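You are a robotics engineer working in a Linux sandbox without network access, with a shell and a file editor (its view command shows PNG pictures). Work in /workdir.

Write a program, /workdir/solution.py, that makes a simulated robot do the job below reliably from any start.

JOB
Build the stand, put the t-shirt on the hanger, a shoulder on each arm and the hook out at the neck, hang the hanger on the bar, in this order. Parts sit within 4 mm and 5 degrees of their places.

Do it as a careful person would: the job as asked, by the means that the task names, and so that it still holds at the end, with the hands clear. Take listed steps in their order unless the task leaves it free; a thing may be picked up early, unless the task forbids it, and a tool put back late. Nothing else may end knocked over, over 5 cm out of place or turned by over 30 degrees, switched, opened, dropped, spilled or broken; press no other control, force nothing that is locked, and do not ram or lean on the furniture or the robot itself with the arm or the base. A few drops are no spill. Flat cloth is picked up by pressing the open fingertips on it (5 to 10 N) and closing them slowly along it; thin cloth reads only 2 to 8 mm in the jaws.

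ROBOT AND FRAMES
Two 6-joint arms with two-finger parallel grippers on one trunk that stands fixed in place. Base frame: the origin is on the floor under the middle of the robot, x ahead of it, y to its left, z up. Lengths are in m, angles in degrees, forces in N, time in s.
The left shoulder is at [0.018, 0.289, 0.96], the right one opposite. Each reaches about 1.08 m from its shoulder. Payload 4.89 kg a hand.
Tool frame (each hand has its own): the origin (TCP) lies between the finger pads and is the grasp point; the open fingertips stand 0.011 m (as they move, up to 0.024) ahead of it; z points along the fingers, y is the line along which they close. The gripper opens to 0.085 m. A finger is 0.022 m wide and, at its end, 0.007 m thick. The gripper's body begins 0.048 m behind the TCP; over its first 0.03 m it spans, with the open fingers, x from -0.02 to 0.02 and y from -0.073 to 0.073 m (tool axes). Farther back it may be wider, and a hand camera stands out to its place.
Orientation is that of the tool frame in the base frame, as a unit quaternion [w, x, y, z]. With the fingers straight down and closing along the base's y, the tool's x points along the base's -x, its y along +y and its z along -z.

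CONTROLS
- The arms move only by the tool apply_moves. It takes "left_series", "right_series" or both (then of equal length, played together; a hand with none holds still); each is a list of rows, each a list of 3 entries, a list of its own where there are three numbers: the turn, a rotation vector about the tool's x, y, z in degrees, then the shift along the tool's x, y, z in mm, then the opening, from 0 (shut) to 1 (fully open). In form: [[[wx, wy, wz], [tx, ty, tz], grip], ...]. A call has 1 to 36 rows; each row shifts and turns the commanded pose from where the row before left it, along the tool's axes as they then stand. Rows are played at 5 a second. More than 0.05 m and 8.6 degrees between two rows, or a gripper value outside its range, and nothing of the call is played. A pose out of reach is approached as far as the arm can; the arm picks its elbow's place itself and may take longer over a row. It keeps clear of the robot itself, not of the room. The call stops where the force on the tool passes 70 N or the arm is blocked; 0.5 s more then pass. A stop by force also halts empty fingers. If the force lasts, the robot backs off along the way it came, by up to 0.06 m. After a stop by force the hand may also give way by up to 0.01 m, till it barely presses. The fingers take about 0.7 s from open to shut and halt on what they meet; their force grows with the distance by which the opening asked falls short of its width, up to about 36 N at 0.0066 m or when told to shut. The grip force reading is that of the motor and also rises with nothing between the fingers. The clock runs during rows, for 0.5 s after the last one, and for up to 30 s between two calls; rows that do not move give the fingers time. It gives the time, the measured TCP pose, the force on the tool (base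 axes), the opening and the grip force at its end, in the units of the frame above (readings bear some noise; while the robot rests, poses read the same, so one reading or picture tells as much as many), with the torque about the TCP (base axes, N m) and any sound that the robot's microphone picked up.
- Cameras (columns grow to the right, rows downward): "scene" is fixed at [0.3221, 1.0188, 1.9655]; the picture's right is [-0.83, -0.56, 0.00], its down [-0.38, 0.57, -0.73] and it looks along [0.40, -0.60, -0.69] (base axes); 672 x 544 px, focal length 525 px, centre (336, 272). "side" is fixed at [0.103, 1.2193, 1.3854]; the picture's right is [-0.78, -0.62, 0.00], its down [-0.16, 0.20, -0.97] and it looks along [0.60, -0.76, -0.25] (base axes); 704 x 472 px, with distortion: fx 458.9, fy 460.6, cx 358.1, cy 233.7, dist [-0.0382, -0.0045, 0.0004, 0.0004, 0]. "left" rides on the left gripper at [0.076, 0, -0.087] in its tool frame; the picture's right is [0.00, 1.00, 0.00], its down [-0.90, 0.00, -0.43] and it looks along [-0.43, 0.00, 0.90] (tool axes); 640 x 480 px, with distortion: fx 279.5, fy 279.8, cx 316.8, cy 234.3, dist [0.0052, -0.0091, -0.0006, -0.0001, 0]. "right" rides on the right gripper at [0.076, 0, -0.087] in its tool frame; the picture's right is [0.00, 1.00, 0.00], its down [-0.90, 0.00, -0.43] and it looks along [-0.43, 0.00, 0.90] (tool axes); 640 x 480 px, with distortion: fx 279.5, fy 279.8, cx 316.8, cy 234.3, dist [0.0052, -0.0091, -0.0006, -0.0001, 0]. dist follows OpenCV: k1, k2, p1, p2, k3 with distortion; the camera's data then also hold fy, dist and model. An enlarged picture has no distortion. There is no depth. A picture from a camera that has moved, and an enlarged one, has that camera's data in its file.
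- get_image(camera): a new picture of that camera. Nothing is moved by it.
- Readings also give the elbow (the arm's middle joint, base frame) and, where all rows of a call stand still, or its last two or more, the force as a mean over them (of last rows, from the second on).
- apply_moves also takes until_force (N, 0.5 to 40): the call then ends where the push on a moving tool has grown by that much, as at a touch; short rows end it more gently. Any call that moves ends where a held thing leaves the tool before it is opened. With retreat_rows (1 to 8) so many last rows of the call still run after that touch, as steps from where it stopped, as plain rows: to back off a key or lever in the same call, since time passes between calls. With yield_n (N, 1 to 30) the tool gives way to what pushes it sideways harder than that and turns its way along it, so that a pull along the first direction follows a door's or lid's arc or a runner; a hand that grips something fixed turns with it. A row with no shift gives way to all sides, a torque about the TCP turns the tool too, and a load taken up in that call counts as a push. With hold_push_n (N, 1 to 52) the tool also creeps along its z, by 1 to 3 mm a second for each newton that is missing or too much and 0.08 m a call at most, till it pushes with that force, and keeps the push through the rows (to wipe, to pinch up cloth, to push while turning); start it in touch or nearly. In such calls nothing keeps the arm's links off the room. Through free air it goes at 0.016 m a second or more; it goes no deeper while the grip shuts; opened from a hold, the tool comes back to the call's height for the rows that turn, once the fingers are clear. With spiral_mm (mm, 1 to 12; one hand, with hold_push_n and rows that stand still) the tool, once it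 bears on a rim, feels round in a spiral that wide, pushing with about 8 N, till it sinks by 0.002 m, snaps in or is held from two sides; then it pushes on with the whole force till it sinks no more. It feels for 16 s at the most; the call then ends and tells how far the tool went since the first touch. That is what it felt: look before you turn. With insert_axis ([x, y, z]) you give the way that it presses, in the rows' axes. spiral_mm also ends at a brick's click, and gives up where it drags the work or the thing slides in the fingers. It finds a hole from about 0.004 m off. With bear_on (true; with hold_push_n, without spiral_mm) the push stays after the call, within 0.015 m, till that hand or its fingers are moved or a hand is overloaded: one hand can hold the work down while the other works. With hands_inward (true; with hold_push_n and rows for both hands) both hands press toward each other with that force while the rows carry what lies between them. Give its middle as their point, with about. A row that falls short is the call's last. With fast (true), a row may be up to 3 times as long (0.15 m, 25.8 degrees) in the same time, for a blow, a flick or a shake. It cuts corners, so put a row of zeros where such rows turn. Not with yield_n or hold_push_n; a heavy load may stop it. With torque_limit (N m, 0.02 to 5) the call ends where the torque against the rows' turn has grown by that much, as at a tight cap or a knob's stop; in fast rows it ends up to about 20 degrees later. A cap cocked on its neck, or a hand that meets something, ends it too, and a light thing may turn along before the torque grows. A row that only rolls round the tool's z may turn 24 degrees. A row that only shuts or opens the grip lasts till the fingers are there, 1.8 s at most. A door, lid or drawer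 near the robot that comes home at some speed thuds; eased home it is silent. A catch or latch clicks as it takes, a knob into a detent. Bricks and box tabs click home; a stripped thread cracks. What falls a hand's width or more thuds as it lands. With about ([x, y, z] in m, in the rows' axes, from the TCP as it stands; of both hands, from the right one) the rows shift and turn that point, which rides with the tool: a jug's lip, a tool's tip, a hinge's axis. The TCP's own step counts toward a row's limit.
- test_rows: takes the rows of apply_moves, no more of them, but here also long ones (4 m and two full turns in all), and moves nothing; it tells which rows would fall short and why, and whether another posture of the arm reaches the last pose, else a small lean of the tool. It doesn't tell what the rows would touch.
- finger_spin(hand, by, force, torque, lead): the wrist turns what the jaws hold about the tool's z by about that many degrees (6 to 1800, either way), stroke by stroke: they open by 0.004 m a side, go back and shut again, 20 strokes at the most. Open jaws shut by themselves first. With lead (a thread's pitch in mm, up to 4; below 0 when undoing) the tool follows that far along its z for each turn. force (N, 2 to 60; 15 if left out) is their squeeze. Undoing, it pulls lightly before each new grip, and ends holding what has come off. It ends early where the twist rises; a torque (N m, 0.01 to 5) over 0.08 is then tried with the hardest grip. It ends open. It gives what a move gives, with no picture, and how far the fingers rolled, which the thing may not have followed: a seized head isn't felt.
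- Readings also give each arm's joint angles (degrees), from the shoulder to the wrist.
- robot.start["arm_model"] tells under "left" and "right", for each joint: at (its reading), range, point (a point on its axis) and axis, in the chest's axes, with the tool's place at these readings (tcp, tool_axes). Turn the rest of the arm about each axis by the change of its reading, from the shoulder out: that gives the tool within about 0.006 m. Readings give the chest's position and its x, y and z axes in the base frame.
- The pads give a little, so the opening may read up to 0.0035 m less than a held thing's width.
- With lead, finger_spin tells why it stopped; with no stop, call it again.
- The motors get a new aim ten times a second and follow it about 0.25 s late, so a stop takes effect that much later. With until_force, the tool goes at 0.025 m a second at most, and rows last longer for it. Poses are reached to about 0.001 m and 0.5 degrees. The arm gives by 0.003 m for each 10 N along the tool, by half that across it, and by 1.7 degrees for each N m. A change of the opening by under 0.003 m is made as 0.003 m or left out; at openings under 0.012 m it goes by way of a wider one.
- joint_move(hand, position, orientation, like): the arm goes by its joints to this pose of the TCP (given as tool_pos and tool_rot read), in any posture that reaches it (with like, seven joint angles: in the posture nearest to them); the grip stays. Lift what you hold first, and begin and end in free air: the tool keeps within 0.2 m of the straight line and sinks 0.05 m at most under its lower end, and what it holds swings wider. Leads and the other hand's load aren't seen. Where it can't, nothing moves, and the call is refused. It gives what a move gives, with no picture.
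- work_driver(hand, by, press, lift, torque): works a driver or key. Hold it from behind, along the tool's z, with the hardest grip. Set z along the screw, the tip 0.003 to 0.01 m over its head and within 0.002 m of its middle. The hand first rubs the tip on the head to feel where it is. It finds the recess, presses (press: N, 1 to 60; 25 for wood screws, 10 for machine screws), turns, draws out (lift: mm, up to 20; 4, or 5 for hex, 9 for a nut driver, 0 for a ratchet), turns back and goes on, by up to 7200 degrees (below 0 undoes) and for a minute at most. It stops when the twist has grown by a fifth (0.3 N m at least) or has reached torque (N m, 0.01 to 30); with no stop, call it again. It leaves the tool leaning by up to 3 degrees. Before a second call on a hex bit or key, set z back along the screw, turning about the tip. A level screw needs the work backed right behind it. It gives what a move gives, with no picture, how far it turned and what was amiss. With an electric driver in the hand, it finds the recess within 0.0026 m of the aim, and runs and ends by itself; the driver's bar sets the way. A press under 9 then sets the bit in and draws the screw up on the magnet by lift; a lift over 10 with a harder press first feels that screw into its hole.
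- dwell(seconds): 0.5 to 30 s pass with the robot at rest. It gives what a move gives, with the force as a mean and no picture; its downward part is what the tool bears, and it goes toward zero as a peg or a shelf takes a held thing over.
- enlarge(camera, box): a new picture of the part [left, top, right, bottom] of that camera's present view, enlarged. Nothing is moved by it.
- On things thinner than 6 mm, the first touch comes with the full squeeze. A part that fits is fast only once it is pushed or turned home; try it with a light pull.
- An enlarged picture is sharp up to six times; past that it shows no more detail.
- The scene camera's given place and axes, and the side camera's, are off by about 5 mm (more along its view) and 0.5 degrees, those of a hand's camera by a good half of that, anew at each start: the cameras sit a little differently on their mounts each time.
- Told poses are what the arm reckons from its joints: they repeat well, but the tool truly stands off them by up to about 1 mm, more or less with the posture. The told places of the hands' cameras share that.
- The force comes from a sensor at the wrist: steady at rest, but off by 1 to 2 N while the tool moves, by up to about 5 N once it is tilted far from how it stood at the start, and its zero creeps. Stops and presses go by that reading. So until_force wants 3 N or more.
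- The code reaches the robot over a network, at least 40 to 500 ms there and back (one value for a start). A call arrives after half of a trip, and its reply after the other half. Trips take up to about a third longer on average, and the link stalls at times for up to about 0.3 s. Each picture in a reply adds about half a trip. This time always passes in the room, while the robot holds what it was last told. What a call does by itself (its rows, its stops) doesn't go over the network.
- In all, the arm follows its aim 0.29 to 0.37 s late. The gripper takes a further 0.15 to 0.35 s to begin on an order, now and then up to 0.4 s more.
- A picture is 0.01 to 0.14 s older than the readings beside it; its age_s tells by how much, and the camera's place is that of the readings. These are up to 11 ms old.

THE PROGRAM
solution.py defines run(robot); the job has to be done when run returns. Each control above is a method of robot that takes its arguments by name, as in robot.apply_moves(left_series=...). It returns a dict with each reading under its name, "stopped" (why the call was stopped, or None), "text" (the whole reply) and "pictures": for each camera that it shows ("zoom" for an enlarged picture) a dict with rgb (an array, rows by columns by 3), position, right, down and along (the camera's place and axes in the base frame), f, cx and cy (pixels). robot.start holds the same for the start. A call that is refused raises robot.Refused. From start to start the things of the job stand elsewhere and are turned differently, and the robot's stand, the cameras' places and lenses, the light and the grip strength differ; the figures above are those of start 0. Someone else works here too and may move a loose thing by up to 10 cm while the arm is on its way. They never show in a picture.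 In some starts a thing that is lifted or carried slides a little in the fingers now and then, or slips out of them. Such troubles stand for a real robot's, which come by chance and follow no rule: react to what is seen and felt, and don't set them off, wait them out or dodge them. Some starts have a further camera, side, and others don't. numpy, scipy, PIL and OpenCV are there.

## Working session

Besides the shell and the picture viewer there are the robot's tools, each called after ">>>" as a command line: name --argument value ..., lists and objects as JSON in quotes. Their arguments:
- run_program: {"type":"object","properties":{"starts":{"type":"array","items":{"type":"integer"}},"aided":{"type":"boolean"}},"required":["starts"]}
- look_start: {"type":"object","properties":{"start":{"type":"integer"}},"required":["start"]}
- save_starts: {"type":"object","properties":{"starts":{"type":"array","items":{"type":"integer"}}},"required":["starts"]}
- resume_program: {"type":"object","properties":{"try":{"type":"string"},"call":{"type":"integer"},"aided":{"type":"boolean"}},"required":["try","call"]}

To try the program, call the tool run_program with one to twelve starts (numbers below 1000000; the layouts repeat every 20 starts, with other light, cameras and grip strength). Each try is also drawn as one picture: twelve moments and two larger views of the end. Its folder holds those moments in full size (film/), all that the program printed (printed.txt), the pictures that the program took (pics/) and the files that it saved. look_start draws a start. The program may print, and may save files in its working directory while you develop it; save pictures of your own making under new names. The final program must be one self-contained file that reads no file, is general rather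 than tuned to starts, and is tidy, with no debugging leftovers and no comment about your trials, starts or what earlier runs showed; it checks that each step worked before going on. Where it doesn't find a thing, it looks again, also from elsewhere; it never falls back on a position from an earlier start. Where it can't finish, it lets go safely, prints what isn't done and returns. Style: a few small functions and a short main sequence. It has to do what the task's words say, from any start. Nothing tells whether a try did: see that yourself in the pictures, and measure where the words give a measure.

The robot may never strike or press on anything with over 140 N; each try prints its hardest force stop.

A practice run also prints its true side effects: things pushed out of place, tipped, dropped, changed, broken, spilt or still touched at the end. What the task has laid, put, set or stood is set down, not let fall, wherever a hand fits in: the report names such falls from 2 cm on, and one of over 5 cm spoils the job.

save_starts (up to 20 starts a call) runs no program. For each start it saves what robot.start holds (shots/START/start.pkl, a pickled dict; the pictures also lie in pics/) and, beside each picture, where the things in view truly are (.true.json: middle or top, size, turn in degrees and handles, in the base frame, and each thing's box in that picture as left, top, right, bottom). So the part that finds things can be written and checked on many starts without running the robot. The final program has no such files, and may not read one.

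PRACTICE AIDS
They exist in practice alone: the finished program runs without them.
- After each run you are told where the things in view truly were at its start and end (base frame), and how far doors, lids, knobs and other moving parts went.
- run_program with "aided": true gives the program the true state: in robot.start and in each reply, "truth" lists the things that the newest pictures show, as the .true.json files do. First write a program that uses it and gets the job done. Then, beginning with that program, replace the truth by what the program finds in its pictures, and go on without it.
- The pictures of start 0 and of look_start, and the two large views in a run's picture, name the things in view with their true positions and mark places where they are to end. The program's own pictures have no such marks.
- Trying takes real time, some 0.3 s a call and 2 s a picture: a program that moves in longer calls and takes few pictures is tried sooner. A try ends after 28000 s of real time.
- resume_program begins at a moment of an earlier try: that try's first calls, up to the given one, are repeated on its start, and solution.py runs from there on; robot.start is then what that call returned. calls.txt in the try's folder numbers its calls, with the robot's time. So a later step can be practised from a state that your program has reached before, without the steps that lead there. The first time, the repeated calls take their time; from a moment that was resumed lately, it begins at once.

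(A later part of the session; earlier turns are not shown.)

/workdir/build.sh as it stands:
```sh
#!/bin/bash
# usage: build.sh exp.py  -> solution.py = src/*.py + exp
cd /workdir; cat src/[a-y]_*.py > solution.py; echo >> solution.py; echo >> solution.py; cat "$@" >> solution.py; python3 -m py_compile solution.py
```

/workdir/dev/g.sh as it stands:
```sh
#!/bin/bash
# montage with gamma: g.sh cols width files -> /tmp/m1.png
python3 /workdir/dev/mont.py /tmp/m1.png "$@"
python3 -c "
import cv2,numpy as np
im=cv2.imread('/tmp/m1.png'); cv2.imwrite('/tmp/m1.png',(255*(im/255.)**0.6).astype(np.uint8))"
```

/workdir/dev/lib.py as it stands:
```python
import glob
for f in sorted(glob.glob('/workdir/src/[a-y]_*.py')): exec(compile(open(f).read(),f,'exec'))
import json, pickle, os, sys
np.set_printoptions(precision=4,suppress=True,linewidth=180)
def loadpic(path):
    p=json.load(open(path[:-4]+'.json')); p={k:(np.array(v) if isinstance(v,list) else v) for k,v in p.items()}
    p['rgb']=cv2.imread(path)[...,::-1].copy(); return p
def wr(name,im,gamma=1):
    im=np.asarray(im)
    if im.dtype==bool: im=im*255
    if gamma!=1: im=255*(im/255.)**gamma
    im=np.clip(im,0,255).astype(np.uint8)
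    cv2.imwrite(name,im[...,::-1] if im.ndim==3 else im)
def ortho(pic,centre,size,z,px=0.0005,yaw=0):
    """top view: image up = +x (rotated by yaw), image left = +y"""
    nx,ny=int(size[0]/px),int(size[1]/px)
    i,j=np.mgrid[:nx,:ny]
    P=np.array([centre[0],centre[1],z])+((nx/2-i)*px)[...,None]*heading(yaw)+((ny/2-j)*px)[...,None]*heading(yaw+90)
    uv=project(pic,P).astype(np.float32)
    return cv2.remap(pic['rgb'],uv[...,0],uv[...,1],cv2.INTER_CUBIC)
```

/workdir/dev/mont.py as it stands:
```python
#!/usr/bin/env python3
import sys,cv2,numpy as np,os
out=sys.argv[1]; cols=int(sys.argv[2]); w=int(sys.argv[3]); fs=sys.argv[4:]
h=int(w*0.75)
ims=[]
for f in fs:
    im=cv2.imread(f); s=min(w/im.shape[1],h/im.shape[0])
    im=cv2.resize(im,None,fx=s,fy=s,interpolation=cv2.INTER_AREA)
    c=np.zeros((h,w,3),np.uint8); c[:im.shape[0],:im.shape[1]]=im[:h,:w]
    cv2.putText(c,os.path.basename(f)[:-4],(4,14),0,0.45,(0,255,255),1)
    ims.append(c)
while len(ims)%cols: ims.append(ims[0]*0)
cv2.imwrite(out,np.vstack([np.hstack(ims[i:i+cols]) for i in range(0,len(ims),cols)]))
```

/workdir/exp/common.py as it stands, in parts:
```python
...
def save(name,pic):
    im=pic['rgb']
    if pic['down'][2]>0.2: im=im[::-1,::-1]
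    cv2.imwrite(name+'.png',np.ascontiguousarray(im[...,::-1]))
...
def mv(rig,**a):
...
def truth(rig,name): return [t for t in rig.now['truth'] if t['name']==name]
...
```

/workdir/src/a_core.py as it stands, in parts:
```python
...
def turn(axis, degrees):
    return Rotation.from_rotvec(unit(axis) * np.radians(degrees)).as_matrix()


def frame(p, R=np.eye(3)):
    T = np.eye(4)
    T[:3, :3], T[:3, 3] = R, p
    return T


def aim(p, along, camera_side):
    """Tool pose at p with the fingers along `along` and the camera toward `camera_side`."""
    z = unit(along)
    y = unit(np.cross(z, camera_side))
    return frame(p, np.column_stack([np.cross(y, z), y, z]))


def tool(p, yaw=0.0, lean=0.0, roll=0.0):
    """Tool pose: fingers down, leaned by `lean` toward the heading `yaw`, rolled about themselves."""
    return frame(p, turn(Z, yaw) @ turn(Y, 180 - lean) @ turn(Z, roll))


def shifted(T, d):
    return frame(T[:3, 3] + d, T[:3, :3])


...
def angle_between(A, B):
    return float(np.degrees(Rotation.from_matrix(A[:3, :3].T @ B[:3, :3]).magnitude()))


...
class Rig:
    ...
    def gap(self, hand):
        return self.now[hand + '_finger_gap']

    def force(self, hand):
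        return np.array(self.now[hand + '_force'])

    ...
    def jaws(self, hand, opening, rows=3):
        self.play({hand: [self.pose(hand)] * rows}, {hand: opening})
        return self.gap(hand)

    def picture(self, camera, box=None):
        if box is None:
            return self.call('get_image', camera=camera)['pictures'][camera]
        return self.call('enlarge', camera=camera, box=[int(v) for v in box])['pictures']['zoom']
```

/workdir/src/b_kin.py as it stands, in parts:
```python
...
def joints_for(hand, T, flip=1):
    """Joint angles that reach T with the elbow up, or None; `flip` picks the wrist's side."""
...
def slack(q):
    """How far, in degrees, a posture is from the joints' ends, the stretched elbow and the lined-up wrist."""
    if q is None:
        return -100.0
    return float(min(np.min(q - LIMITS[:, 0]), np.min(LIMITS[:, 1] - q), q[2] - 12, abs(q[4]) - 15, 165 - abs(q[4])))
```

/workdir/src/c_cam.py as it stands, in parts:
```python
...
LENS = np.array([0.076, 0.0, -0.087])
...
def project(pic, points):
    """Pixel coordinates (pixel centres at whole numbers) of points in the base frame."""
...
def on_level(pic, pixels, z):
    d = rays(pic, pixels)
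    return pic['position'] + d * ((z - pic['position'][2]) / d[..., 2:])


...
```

View /tmp/m1.png

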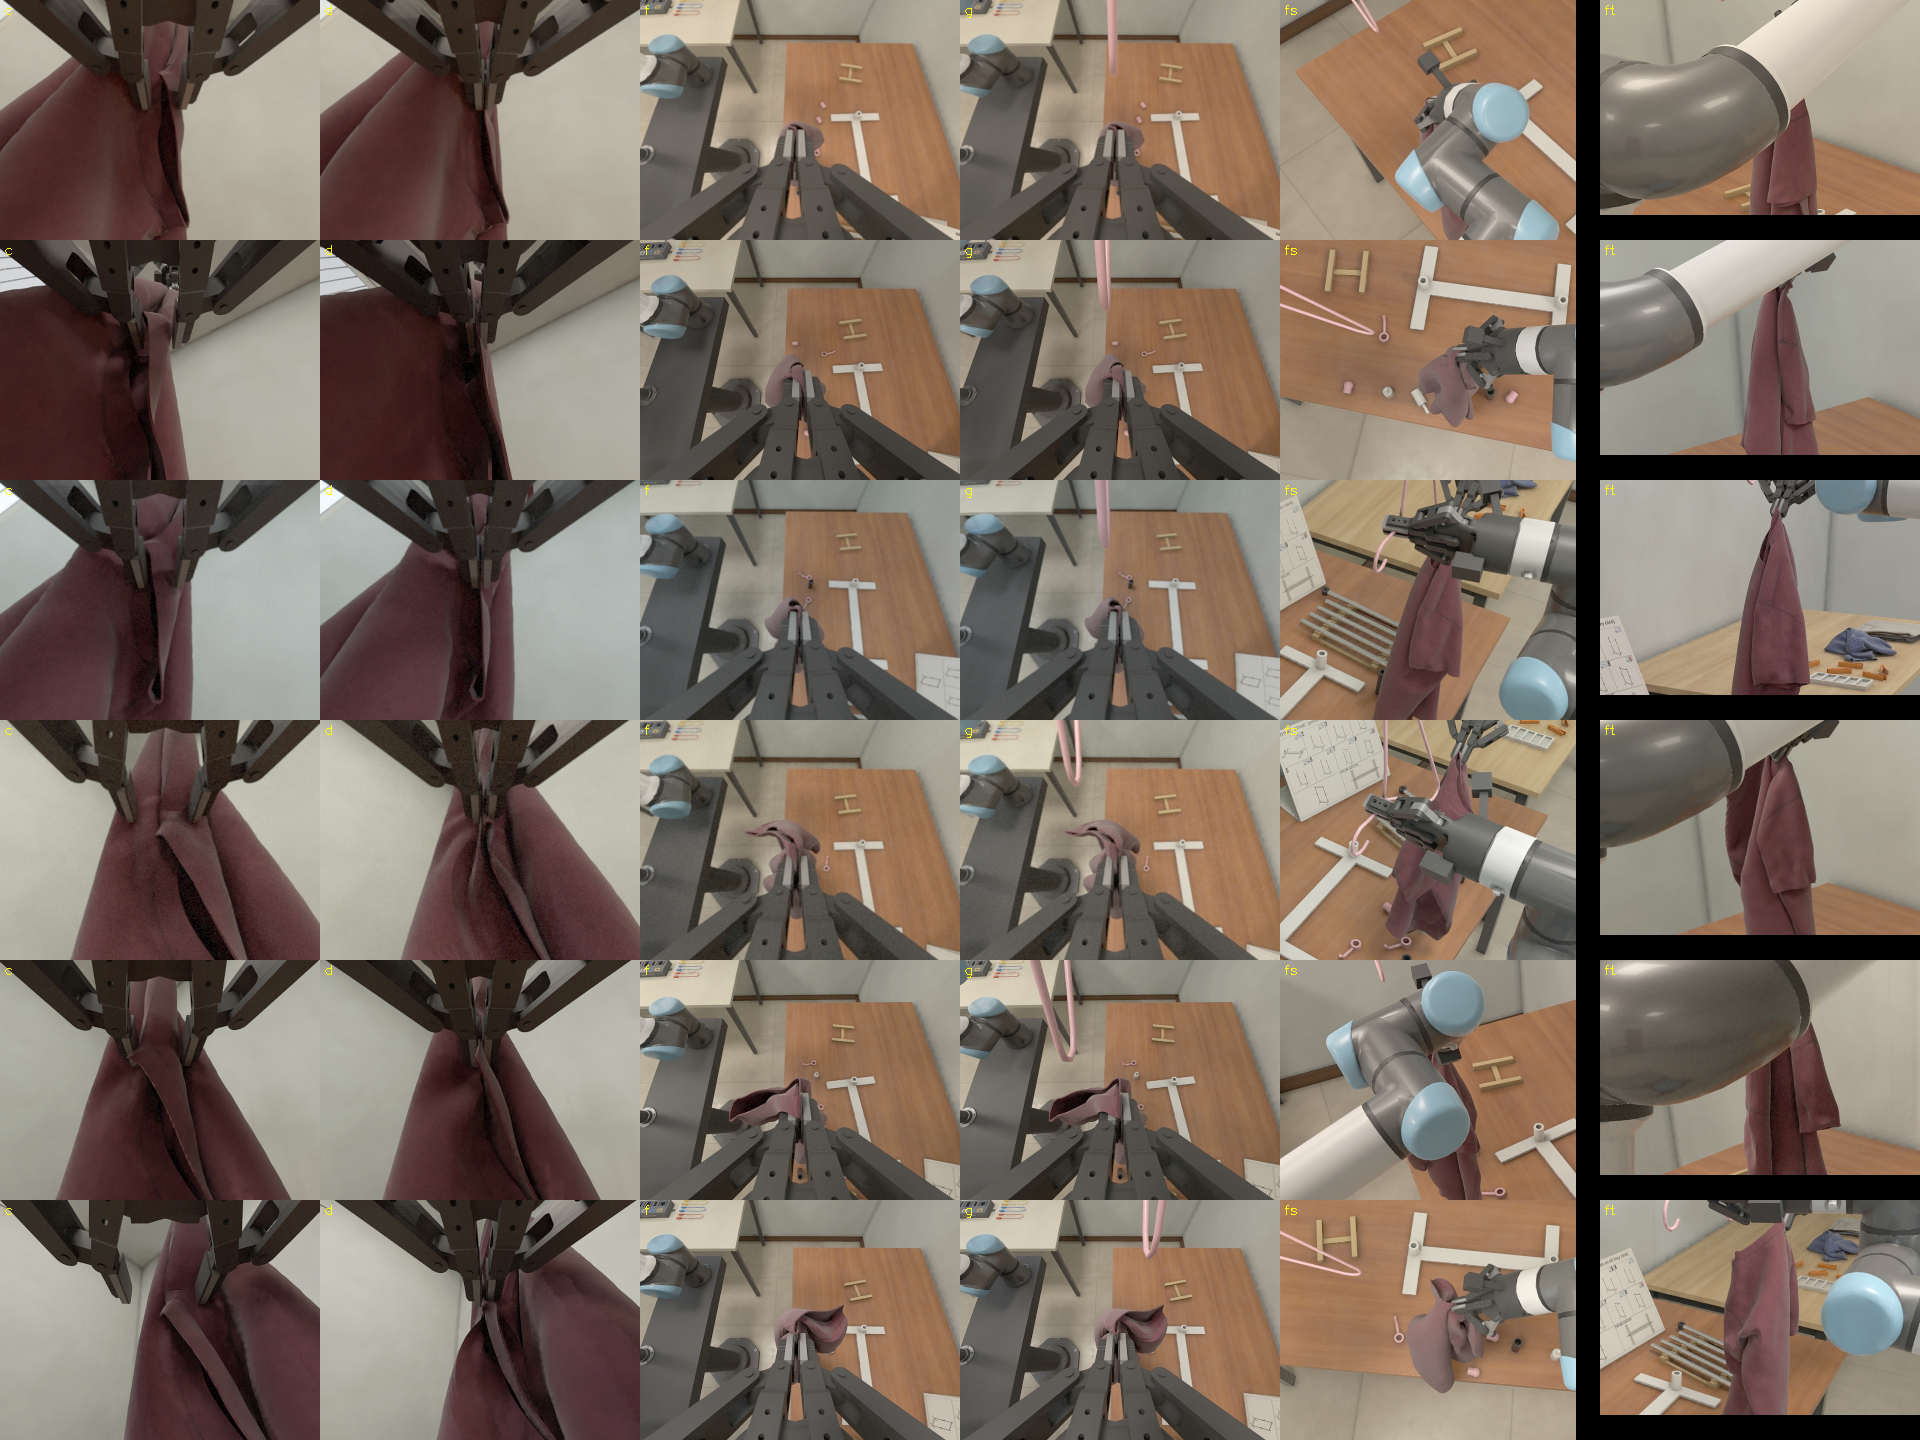

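```bash
cd /workdir/runs; python3 - <<'E'
import cv2,numpy as np
def c(f,x0,y0,w,h): return cv2.resize(cv2.imread(f)[y0:y0+h,x0:x0+w],(420,420),interpolation=cv2.INTER_CUBIC)
r1=[c('012_start11/f.png',160,150,220,220),c('012_start14/f.png',220,180,160,160),c('012_start18/f.png',220,180,160,160),c('012_start14/ft.png',200,20,320,320)]
r2=[c('012_start18/h.png',160,80,320,320),c('012_start18/i0s.png',100,50,440,440),c('012_start18/i2s.png',100,50,440,440),c('012_start14/fl.png',80,0,480,480)]
im=np.vstack([np.hstack(r1),np.hstack(r2)]); cv2.imwrite('/tmp/m1.png',(255*(im/255.)**0.6).astype(np.uint8))
E
grep -n "" 012_start11/calls.txt | sed -n 18,30p | tr '\n' ';'; grep -E " (hanger|f) " 012_start11/log.txt; grep -A4 "name" 012_start11/log.txt
```

```text
18:18 37.8 s apply_moves;19:19 38.1 s get_image;20:20 43.7 s apply_moves;21:21 43.9 s get_image;22:22 44.3 s enlarge;23:23 44.8 s enlarge;24:24 45.1 s get_image;25:25 47.0 s apply_moves;26:26 47.3 s get_image;27:27 47.6 s enlarge;28:28 48.0 s get_image;29:29 50.8 s apply_moves;30:30 51.1 s get_image;t=37.8 hanger gaps 0.0063 0.0024 F [-0.3  0.5 -0.2] [ 0.   0.2 -0.3] TL [-0.04, -0.05, 0.0] neck [0.563, -0.026, 1.304]
t=43.7 f gaps 0.0059 0.0024 F [ 0.2  0.3 -3. ] [ 0.   0.2 -0.3] TL [0.08, -0.43, -0.18] neck [0.563, -0.026, 1.304]
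[{'name': 'hanger', 'centre': [0.564, 0.274, 1.472], 'size': [0.367, 0.005, 0.198], 'yaw': 89.0, 'tilt': 123, 'foot_top_z': [1.264, 1.68]}] [[ 7.02251264e-03 -8.29060521e-04 -9.99974998e-01  5.63820577e-01]
 [ 4.95847197e-01  8.68405394e-01  2.76220164e-03  2.72973292e-01]
 [ 8.68381392e-01 -4.95854197e-01  6.50947519e-03  1.47215730e+00]
 [ 0.00000000e+00  0.00000000e+00  0.00000000e+00  1.00000000e+00]]
t=47.0 g gaps 0.0059 0.0024 F [ 0.9  0.4 -3.2] [ 0.1  0.  -0.1] TL [0.06, -0.46, -0.21] neck [0.563, -0.026, 1.304]
```

View /tmp/m1.png

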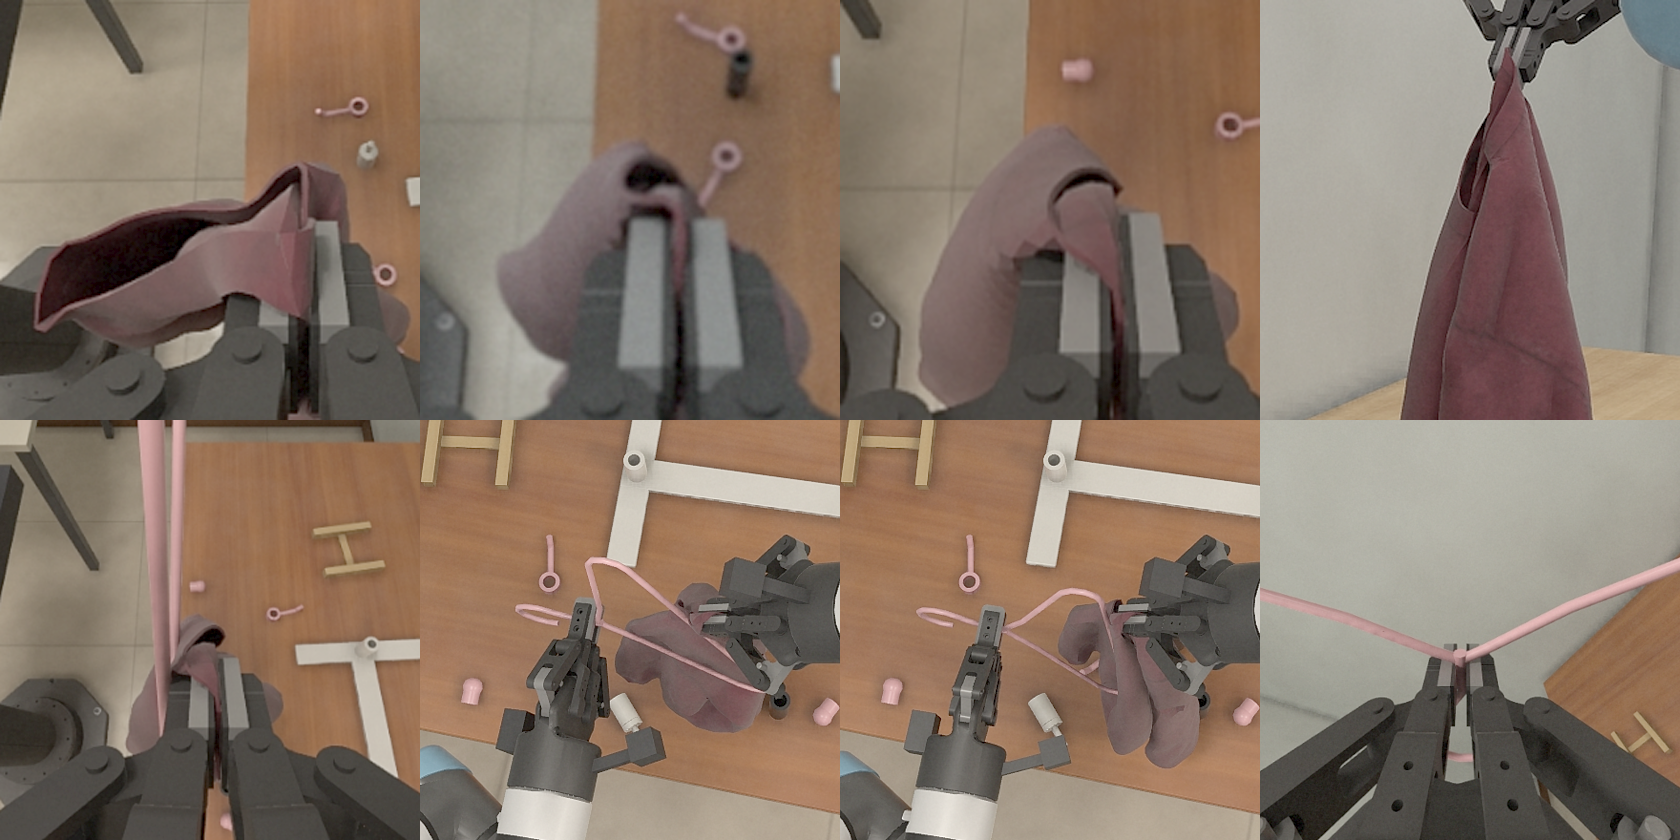

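```bash
cd /workdir; cat > /tmp/t.py <<'E'
exec(open('dev/lib.py').read()); exec(open('exp/common.py').read())
s=pickle.load(open('shots/11/start.pkl','rb'))
T=aim([0.6,-0.04,1.33],Y-Z,Y)
R=T[:3,:3]; pic=dict(s['pictures']['right']); pic.update(position=T[:3,3]+R@LENS,right=R@Y,down=R@[-0.903,0,-0.43],along=R@[-0.43,0,0.903])
print(pic['position'],project(pic,[0.563, -0.026, 1.304]))
for p in [(180,322),(205,292),(235,275),(260,265),(320,238)]:
    print(p,[on_level(pic,p,z) for z in (1.30,1.27,1.24)])
for e in (90,105,120):
  for lean in (45,60):
    print(e,lean,joints_for('right',frame([0.6,-0.04,1.33],turn(Z,e-190)@aim([0,0,0],Y*np.sin(np.radians(lean))-Z*np.cos(np.radians(lean)),Y+Z)[:3,:3])))
im=cv2.imread('runs/012_start11/f.png')[...,::-1]; print(im[292,205],im[275,235],im[310,250],im[330,290],im[400,300])
E
python3 /tmp/t.py
```

```text
[ 0.6    -0.0478  1.4453] [242.6355 287.0309]
(180, 322) [array([ 0.5324, -0.0426,  1.3   ]), array([ 0.5185, -0.0415,  1.27  ]), array([ 0.5045, -0.0405,  1.24  ])]
(205, 292) [array([ 0.5429, -0.0279,  1.3   ]), array([ 0.5311, -0.0238,  1.27  ]), array([ 0.5193, -0.0197,  1.24  ])]
(235, 275) [array([ 0.5574, -0.0191,  1.3   ]), array([ 0.5486, -0.0132,  1.27  ]), array([ 0.5398, -0.0073,  1.24  ])]
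(260, 265) [array([ 0.5701, -0.0138,  1.3   ]), array([ 0.564 , -0.0068,  1.27  ]), array([0.5578, 0.0003, 1.24  ])]
(320, 238) [array([0.602 , 0.0013, 1.3   ]), array([0.6024, 0.0115, 1.27  ]), array([0.6029, 0.0216, 1.24  ])]
90 45 [  33.7801    9.2909   71.4374  116.5575  119.2908 -145.8776]
90 60 [  36.7535    8.124    82.7829  140.7868  129.111  -152.0057]
105 45 [  29.7043    5.2862   77.2848  124.8254  107.189  -161.9804]
105 60 [  31.6661    3.4963   89.0191  149.6502  112.8714 -165.9043]
120 45 [  24.6529    2.5087   80.7621  128.1762   93.2883 -176.7063]
120 60 [  25.0583   -0.034    93.0343  152.9034   94.3792 -177.4659]
[9 2 3] [6 1 2] [64 45 42] [42 40 36] [32 25 19]
```

```bash
cd /workdir; cat >> exp/common.py <<'E'
def stem_grasp(H):
    for lean in range(0,70,2):
        z=np.array([0,np.sin(np.radians(lean)),-np.cos(np.radians(lean))])
        G=aim(np.array([0,0.025,0])-0.006*z,z,-Y)
        if min(slack(joints_for('left',shifted(H@G,dz*Z))) for dz in (0,0.05))>3: return G
def hang_pose(point,uv,phi,e=Y):
    """hanger frame: -u tip toward e at phi=0, down at 90; point uv at `point`"""
    a=np.radians(phi); u=-e*np.cos(a)+Z*np.sin(a); v=Z*np.cos(a)+e*np.sin(a)
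    return frame(np.array(point)-uv[0]*u-uv[1]*v,np.column_stack([u,v,np.cross(u,v)]))
def dark_hole(pic):
    im=cv2.GaussianBlur(pic['rgb'].astype(np.float32),(0,0),1.2); r,g,b=im[...,0],im[...,1],im[...,2]
    cloth=(r>1.3*g+1)&(b>0.8*g)&(r<170)
    level=np.median(r[cloth])
    lab,n=ndimage.label(ndimage.binary_opening(cloth&(r<0.35*level),iterations=2))
    if not n: return None
    k=1+np.argmax(ndimage.sum(lab>0,lab,range(1,n+1))); return lab==k
E
cat > exp/sh9.py <<'E'
def run(robot):
    rig=Rig(robot)
    log=open('log.txt','w')
    def note(m):
        log.write(f"t={rig.now['clock']} {m} gaps {rig.gap('left')} {rig.gap('right')} F {rig.force('left')} {rig.force('right')} TL {rig.now['left_torque']} {[(t['yaw'],t['tilt']) for t in truth(rig,'hanger')]}\n"); log.flush()
    def snap(name):
        save(name,rig.picture('right')); save(name+'l',rig.picture('left')); note(name)
    G=aim(np.array([0,0.025,0.006]),-Z,-Y); tip=(-0.184,-0.080)
    P=np.array([0.6,-0.04,1.33])
    mv(rig,left=hang_pose([0.64,0.16,1.34],tip,110)@G,right=tool(P,-25,45,180),rest=5)
    pic=rig.picture('right'); m=dark_hole(pic); save('a',pic)
    yy,xx=np.nonzero(m); pts=on_level(pic,np.column_stack([xx,yy]),1.275); N=pts.mean(0)
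    log.write(f'{N} {pts.min(0)} {pts.max(0)}\n')
    mv(rig,left=hang_pose(N+0.04*Z,tip,105)@G,step=0.03); snap('b')
    mv(rig,left=hang_pose(N-0.06*Z,tip,105)@G,step=0.015); snap('c')
    TR=tool(P,25,70,180); E=P+0.02*TR[:3,2]+0.008*X
    for k,(u,v,phi) in enumerate([(0.02,-0.125,102),(0.10,-0.115,97),(0.14,-0.11,90),(0.175,-0.107,80),(0.20,-0.10,75),(0.22,-0.09,72),(0.22,-0.05,62),(0.15,-0.02,50)]):
        mv(rig,left=hang_pose(E,(u,v),phi)@G,right=TR,step=0.02,swing=6,rest=2); snap(f'i{k}')
        if rig.gap('right')<0.0007 or np.linalg.norm(rig.force('right'))>50: return
        if k==3 and np.linalg.norm(rig.force('right'))<3: return
    mv(rig,left=hang_pose(E,(0.10,-0.01),0)@G); snap('y')
    rig.jaws('right',0.4,1)
    mv(rig,right=tool(P+[-0.2,-0.05,-0.03],25,70,180),rest=3); snap('z')
E
./build.sh exp/common.py exp/sh9.py; cat > /tmp/t.py <<'E'
exec(open('dev/lib.py').read()); exec(open('exp/common.py').read())
im=cv2.imread('runs/012_start11/f.png')[...,::-1]; m=dark_hole(dict(rgb=im)); print(m.sum(),ndimage.center_of_mass(m))
P=np.array([0.6,-0.04,1.33]); G=aim(np.array([0,0.025,0.006]),-Z,-Y); tip=(-0.184,-0.080)
print(angle_between(tool(P,90,45,180),aim(P,Y-Z,Y)))
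for T in (tool(P,-25,45,180),tool(P,25,70,180),tool(P+[-0.2,-0.05,-0.03],25,70,180)): print(joints_for('right',T))
for T in (hang_pose([0.64,0.16,1.34],tip,110),hang_pose([0.63,-0.03,1.33],(0.22,-0.09),72),hang_pose([0.63,-0.03,1.33],(0.1,-0.01),0)): print(joints_for('left',T@G))
E
python3 /tmp/t.py
```

```text
1817 (np.float64(285.01651073197576), np.float64(219.79581728123281))
1.4239550044729167e-14
[  36.5638   14.4432   62.8     102.706   128.4472 -127.4455]
[ 22.5695  -0.4468 100.1661 169.7027  87.7161 179.1683]
[  30.3948  -26.4141  124.005   167.5089   95.0686 -178.15  ]
[ -6.2573  -9.8492 100.1043 180.255   83.7427 110.    ]
[ 21.7379  20.6048 119.6732 230.278  111.7379  72.    ]
[ 31.0209  10.9512  95.6901 196.6413 121.0209   0.    ]
```

```bash
cd /workdir; python3 - <<'E'
exec(open('dev/lib.py').read())
for r in (165,195): print(r,joints_for('right',tool([0.6,-0.04,1.33],20,70,r)))
s=pickle.load(open('shots/11/start.pkl','rb')); print([j['range'] for j in s['arm_model']['right']['joints']] if 'joints' in s['arm_model']['right'] else s['arm_model']['right'])
E
```

```text
165 [ 25.2708   0.4569  99.2568 169.6355  94.9521 166.8072]
195 [  25.2708    0.4569   99.2568  169.6355   94.9521 -163.1928]
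{'at': [26.35, 4.7, 0.0, 40.24, 44.87, 89.94, 26.18], 'range': [[-170.0, 170.0], [-95.0, 112.0], [0.0, 0.0], [2.0, 164.0], [-66.0, 273.0], [-170.0, 170.0], [-175.0, 175.0]], 'point': [[0.06, -0.42, 0.0], [-0.0013, -0.2963, 0.0], [-0.0013, -0.2963, 0.0], [0.0881, -0.3983, 0.4236], [0.3362, -0.2753, 0.701], [0.2799, -0.1615, 0.701], [0.3693, -0.1171, 0.6009]], 'axis': [[0.0, 0.0, 1.0], [-0.4439, 0.8961, 0.0], [0.0, 0.0, 0.0], [-0.4439, 0.8961, 0.0], [0.4439, -0.8961, 0.0], [-0.8961, -0.4439, 0.0012], [-0.0015, 0.0004, -1.0]], 'slides': [False, False, False, False, False, False, False], 'tcp': [0.3691, -0.117, 0.4589], 'tool_axes': [[-1.0, -0.0031, 0.0015], [-0.0031, 1.0, 0.0004], [-0.0015, 0.0004, -1.0]]}
```

```bash
cd /workdir; sed -i 's/tool(P,25,70,180)/tool(P,20,70,195)/; s/\],25,70,180)/],20,70,195)/' exp/sh9.py; ./build.sh exp/common.py exp/sh9.py
```

```text
(no output)
```

>>> resume_program --try "012_start11" --call 24 --aided true

```text
start 11: the program crashed; ended at 45 s after 0 calls; force stops 0; side effects: cr hanger is still touched; cr top is still touched; picture: runs/013_start11/film.png
truly, at the start (base frame, m): rail base middle [0.901, -0.022, 0.751], turned -84.0 degrees; steel tube middle [0.722, -0.319, 0.746], turned -95.0 degrees; steel tube middle [0.714, -0.403, 0.746], turned -95.0 degrees; tube joiner middle [0.579, -0.046, 0.758], turned 108.0 degrees; side hook middle [0.661, 0.289, 0.731], turned -171.0 degrees; post head middle [0.693, 0.211, 0.756], turned 38.0 degrees; steel tube middle [0.718, -0.361, 0.746], turned -95.0 degrees; steel tube middle [0.71, -0.445, 0.746], turned -95.0 degrees; tube joiner middle [0.602, -0.229, 0.758], turned 92.0 degrees; side hook middle [0.688, 0.061, 0.731], turned 152.0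 degrees; post head middle [0.602, 0.065, 0.756], turned 39.0 degrees; top bar middle [0.706, -0.486, 0.746], turned -5.0 degrees; end knob middle [0.708, -0.043, 0.732], turned -41.0 degrees; end knob middle [0.599, -0.147, 0.732], turned -152.0 degrees; t-shirt middle [0.679, 0.44, 0.755], its own corners (two of the hem, then the upper outer ends) [[0.646, 0.423, 0.734], [0.612, 0.452, 0.721], [0.657, 0.395, 0.721], [0.592, 0.507, 0.721]], the middle of its top edge [0.721, 0.455, 0.722], 15% lying open; hanger middle [0.92, 0.479, 0.742], turned -98.0 degrees
truly, at the end (base frame, m): rail base middle [0.901, -0.022, 0.751], turned -84.0 degrees; steel tube middle [0.722, -0.319, 0.746], turned -95.0 degrees; steel tube middle [0.714, -0.403, 0.746], turned -95.0 degrees; tube joiner middle [0.579, -0.046, 0.758], turned 108.0 degrees; side hook middle [0.661, 0.289, 0.731], turned -171.0 degrees; post head middle [0.693, 0.211, 0.756], turned 38.0 degrees; steel tube middle [0.718, -0.361, 0.746], turned -95.0 degrees; steel tube middle [0.71, -0.445, 0.746], turned -95.0 degrees; tube joiner middle [0.602, -0.229, 0.758], turned 92.0 degrees; side hook middle [0.688, 0.061, 0.731], turned 152.0 degrees; post head middle [0.602, 0.065, 0.756], turned 39.0 degrees; top bar middle [0.706, -0.486, 0.746], turned -5.0 degrees; end knob middle [0.708, -0.043, 0.732], turned -41.0 degrees; end knob middle [0.599, -0.147, 0.732], turned -152.0 degrees; t-shirt middle [0.596, -0.012, 1.067], its own corners (two of the hem, then the upper outer ends) [[0.606, -0.059, 0.818], [0.62, -0.026, 0.777], [0.511, -0.004, 1.008], [0.601, -0.109, 1.113]], the middle of its top edge [0.563, -0.026, 1.304], 9% lying open; hanger middle [0.564, 0.274, 1.472], turned 89.0 degrees
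Traceback (most recent call last):
  File "solution.py", line 371, in run
    mv(rig,left=hang_pose([0.64,0.16,1.34],tip,110)@G,right=tool(P,-25,45,180),rest=5)
    ~~^^^^^^^^^^^^^^^^^^^^^^^^^^^^^^^^^^^^^^^^^^^^^^^^^^^^^^^^^^^^^^^^^^^^^^^^^^^^^^^^
  File "solution.py", line 292, in mv
    if slack(q)<0: raise Failed(f'{h} no reach {q} {T[:3,3]}')
                   ^^^^^^^^^^^^^^^^^^^^^^^^^^^^^^^^^^^^^^^^^^^
<run_path>.Failed: right no reach [  24.2672141     2.32932408   81.04626482  128.46181048   92.27804452
 -177.52940947] [ 0.6  -0.04  1.33]
```

```bash
cd /workdir; python3 - <<'E'
s=open('exp/sh9.py').read()
s=s.replace("    mv(rig,left=hang_pose([0.64,0.16,1.34],tip,110)@G,right=tool(P,-25,45,180),rest=5)","    mv(rig,left=[hang_pose([0.64,0.18,1.34],tip,110)@G]*4,right=[tool(P,60,30,90),tool(P,30,30,0),tool(P,0,30,-90),tool(P,-25,45,180)],rest=7)")
open('exp/sh9.py','w').write(s)
exec(open('dev/lib.py').read())
P=[0.6,-0.04,1.33]
for T in [tool(P,90,45,180),tool(P,60,30,90),tool(P,30,30,0),tool(P,0,30,-90),tool(P,-25,45,180)]: print(joints_for('right',T))
E
./build.sh exp/common.py exp/sh9.py
```

```text
[  7.7655  12.0229  61.3676  81.0857  45.5231 100.9159]
[15.8272  9.6971 62.1097 94.3012 69.6098 49.9236]
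[ 21.9126   8.0741  65.7562 103.5829  85.9664  -7.0155]
[ 28.5022  11.7619  60.6801  99.3441 103.8037 -64.8145]
[  36.5638   14.4432   62.8     102.706   128.4472 -127.4455]
```

>>> resume_program --try "012_start11" --call 24 --aided true

```text
start 11: the program crashed; ended at 58 s after 4 calls; force stops 0; side effects: cr hanger is still touched; cr top is still touched; picture: runs/014_start11/film.png
truly, at the start (base frame, m): rail base middle [0.901, -0.022, 0.751], turned -84.0 degrees; steel tube middle [0.722, -0.319, 0.746], turned -95.0 degrees; steel tube middle [0.714, -0.403, 0.746], turned -95.0 degrees; tube joiner middle [0.579, -0.046, 0.758], turned 108.0 degrees; side hook middle [0.661, 0.289, 0.731], turned -171.0 degrees; post head middle [0.693, 0.211, 0.756], turned 38.0 degrees; steel tube middle [0.718, -0.361, 0.746], turned -95.0 degrees; steel tube middle [0.71, -0.445, 0.746], turned -95.0 degrees; tube joiner middle [0.602, -0.229, 0.758], turned 92.0 degrees; side hook middle [0.688, 0.061, 0.731], turned 152.0 degrees; post head middle [0.602, 0.065, 0.756], turned 39.0 degrees; top bar middle [0.706, -0.486, 0.746], turned -5.0 degrees; end knob middle [0.708, -0.043, 0.732], turned -41.0 degrees; end knob middle [0.599, -0.147, 0.732], turned -152.0 degrees; t-shirt middle [0.679, 0.44, 0.755], its own corners (two of the hem, then the upper outer ends) [[0.646, 0.423, 0.734], [0.612, 0.452, 0.721], [0.657, 0.395, 0.721], [0.592, 0.507, 0.721]], the middle of its top edge [0.721, 0.455, 0.722], 15% lying open; hanger middle [0.92, 0.479, 0.742], turned -98.0 degrees
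truly, at the end (base frame, m): rail base middle [0.901, -0.022, 0.751], turned -84.0 degrees; steel tube middle [0.722, -0.319, 0.746], turned -95.0 degrees; steel tube middle [0.714, -0.403, 0.746], turned -95.0 degrees; tube joiner middle [0.579, -0.046, 0.758], turned 108.0 degrees; side hook middle [0.661, 0.289, 0.731], turned -171.0 degrees; post head middle [0.693, 0.211, 0.756], turned 38.0 degrees; steel tube middle [0.718, -0.361, 0.746], turned -95.0 degrees; steel tube middle [0.71, -0.445, 0.746], turned -95.0 degrees; tube joiner middle [0.602, -0.229, 0.758], turned 92.0 degrees; side hook middle [0.688, 0.061, 0.731], turned 152.0 degrees; post head middle [0.602, 0.065, 0.756], turned 39.0 degrees; top bar middle [0.706, -0.486, 0.746], turned -5.0 degrees; end knob middle [0.708, -0.043, 0.732], turned -41.0 degrees; end knob middle [0.599, -0.147, 0.732], turned -152.0 degrees; t-shirt middle [0.628, -0.059, 1.069], its own corners (two of the hem, then the upper outer ends) [[0.653, 0.015, 0.82], [0.691, -0.03, 0.784], [0.577, -0.091, 1.01], [0.54, -0.041, 1.111]], the middle of its top edge [0.6, -0.064, 1.318], 9% lying open; hanger middle [0.597, 0.131, 1.474], turned 101.0 degrees
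Traceback (most recent call last):
  File "solution.py", line 375, in run
    mv(rig,left=hang_pose(N+0.04*Z,tip,105)@G,step=0.03); snap('b')
    ~~^^^^^^^^^^^^^^^^^^^^^^^^^^^^^^^^^^^^^^^^^^^^^^^^^^
  File "solution.py", line 300, in mv
    if e>0.01: raise Failed(f'{h} short by {e} '+rig.now['text'][:300])
               ^^^^^^^^^^^^^^^^^^^^^^^^^^^^^^^^^^^^^^^^^^^^^^^^^^^^^^^^
<run_path>.Failed: left short by 0.04183240147109122 clock: 57.9
left_tool_pos: [0.5902, 0.1537, 1.4675]
left_tool_rot: [-0.425, 0.565, -0.427, 0.565]
left_force: [0.5, 0.7, -3.2]
left_torque: [0.09, -0.45, -0.23]
left_finger_gap: 0.0059
left_grip_force: 34.1
left_joint angles: [22.7, -3.2, 0.0, 95.6, 182.3, 112.5, 106.0]
left_elbow: [0.0351, 0.4231,
```

```bash
cd /workdir/runs; cat 014_start11/log.txt; ls 014_start11/film; ../dev/g.sh 3 560 014_start11/a.png $(ls 014_start11/film/* | tail -2)
```

```text
[ 0.58743288 -0.03620201  1.275     ] [ 0.58173621 -0.03991166  1.275     ] [ 0.59368733 -0.03259759  1.275     ]
00_45s.png
01_45s.png
02_45s.png
03_53s.png
04_53s.png
05_53s.png
06_53s.png
07_53s.png
08_53s.png
09_58s.png
10_58s.png
11_58s.png
```

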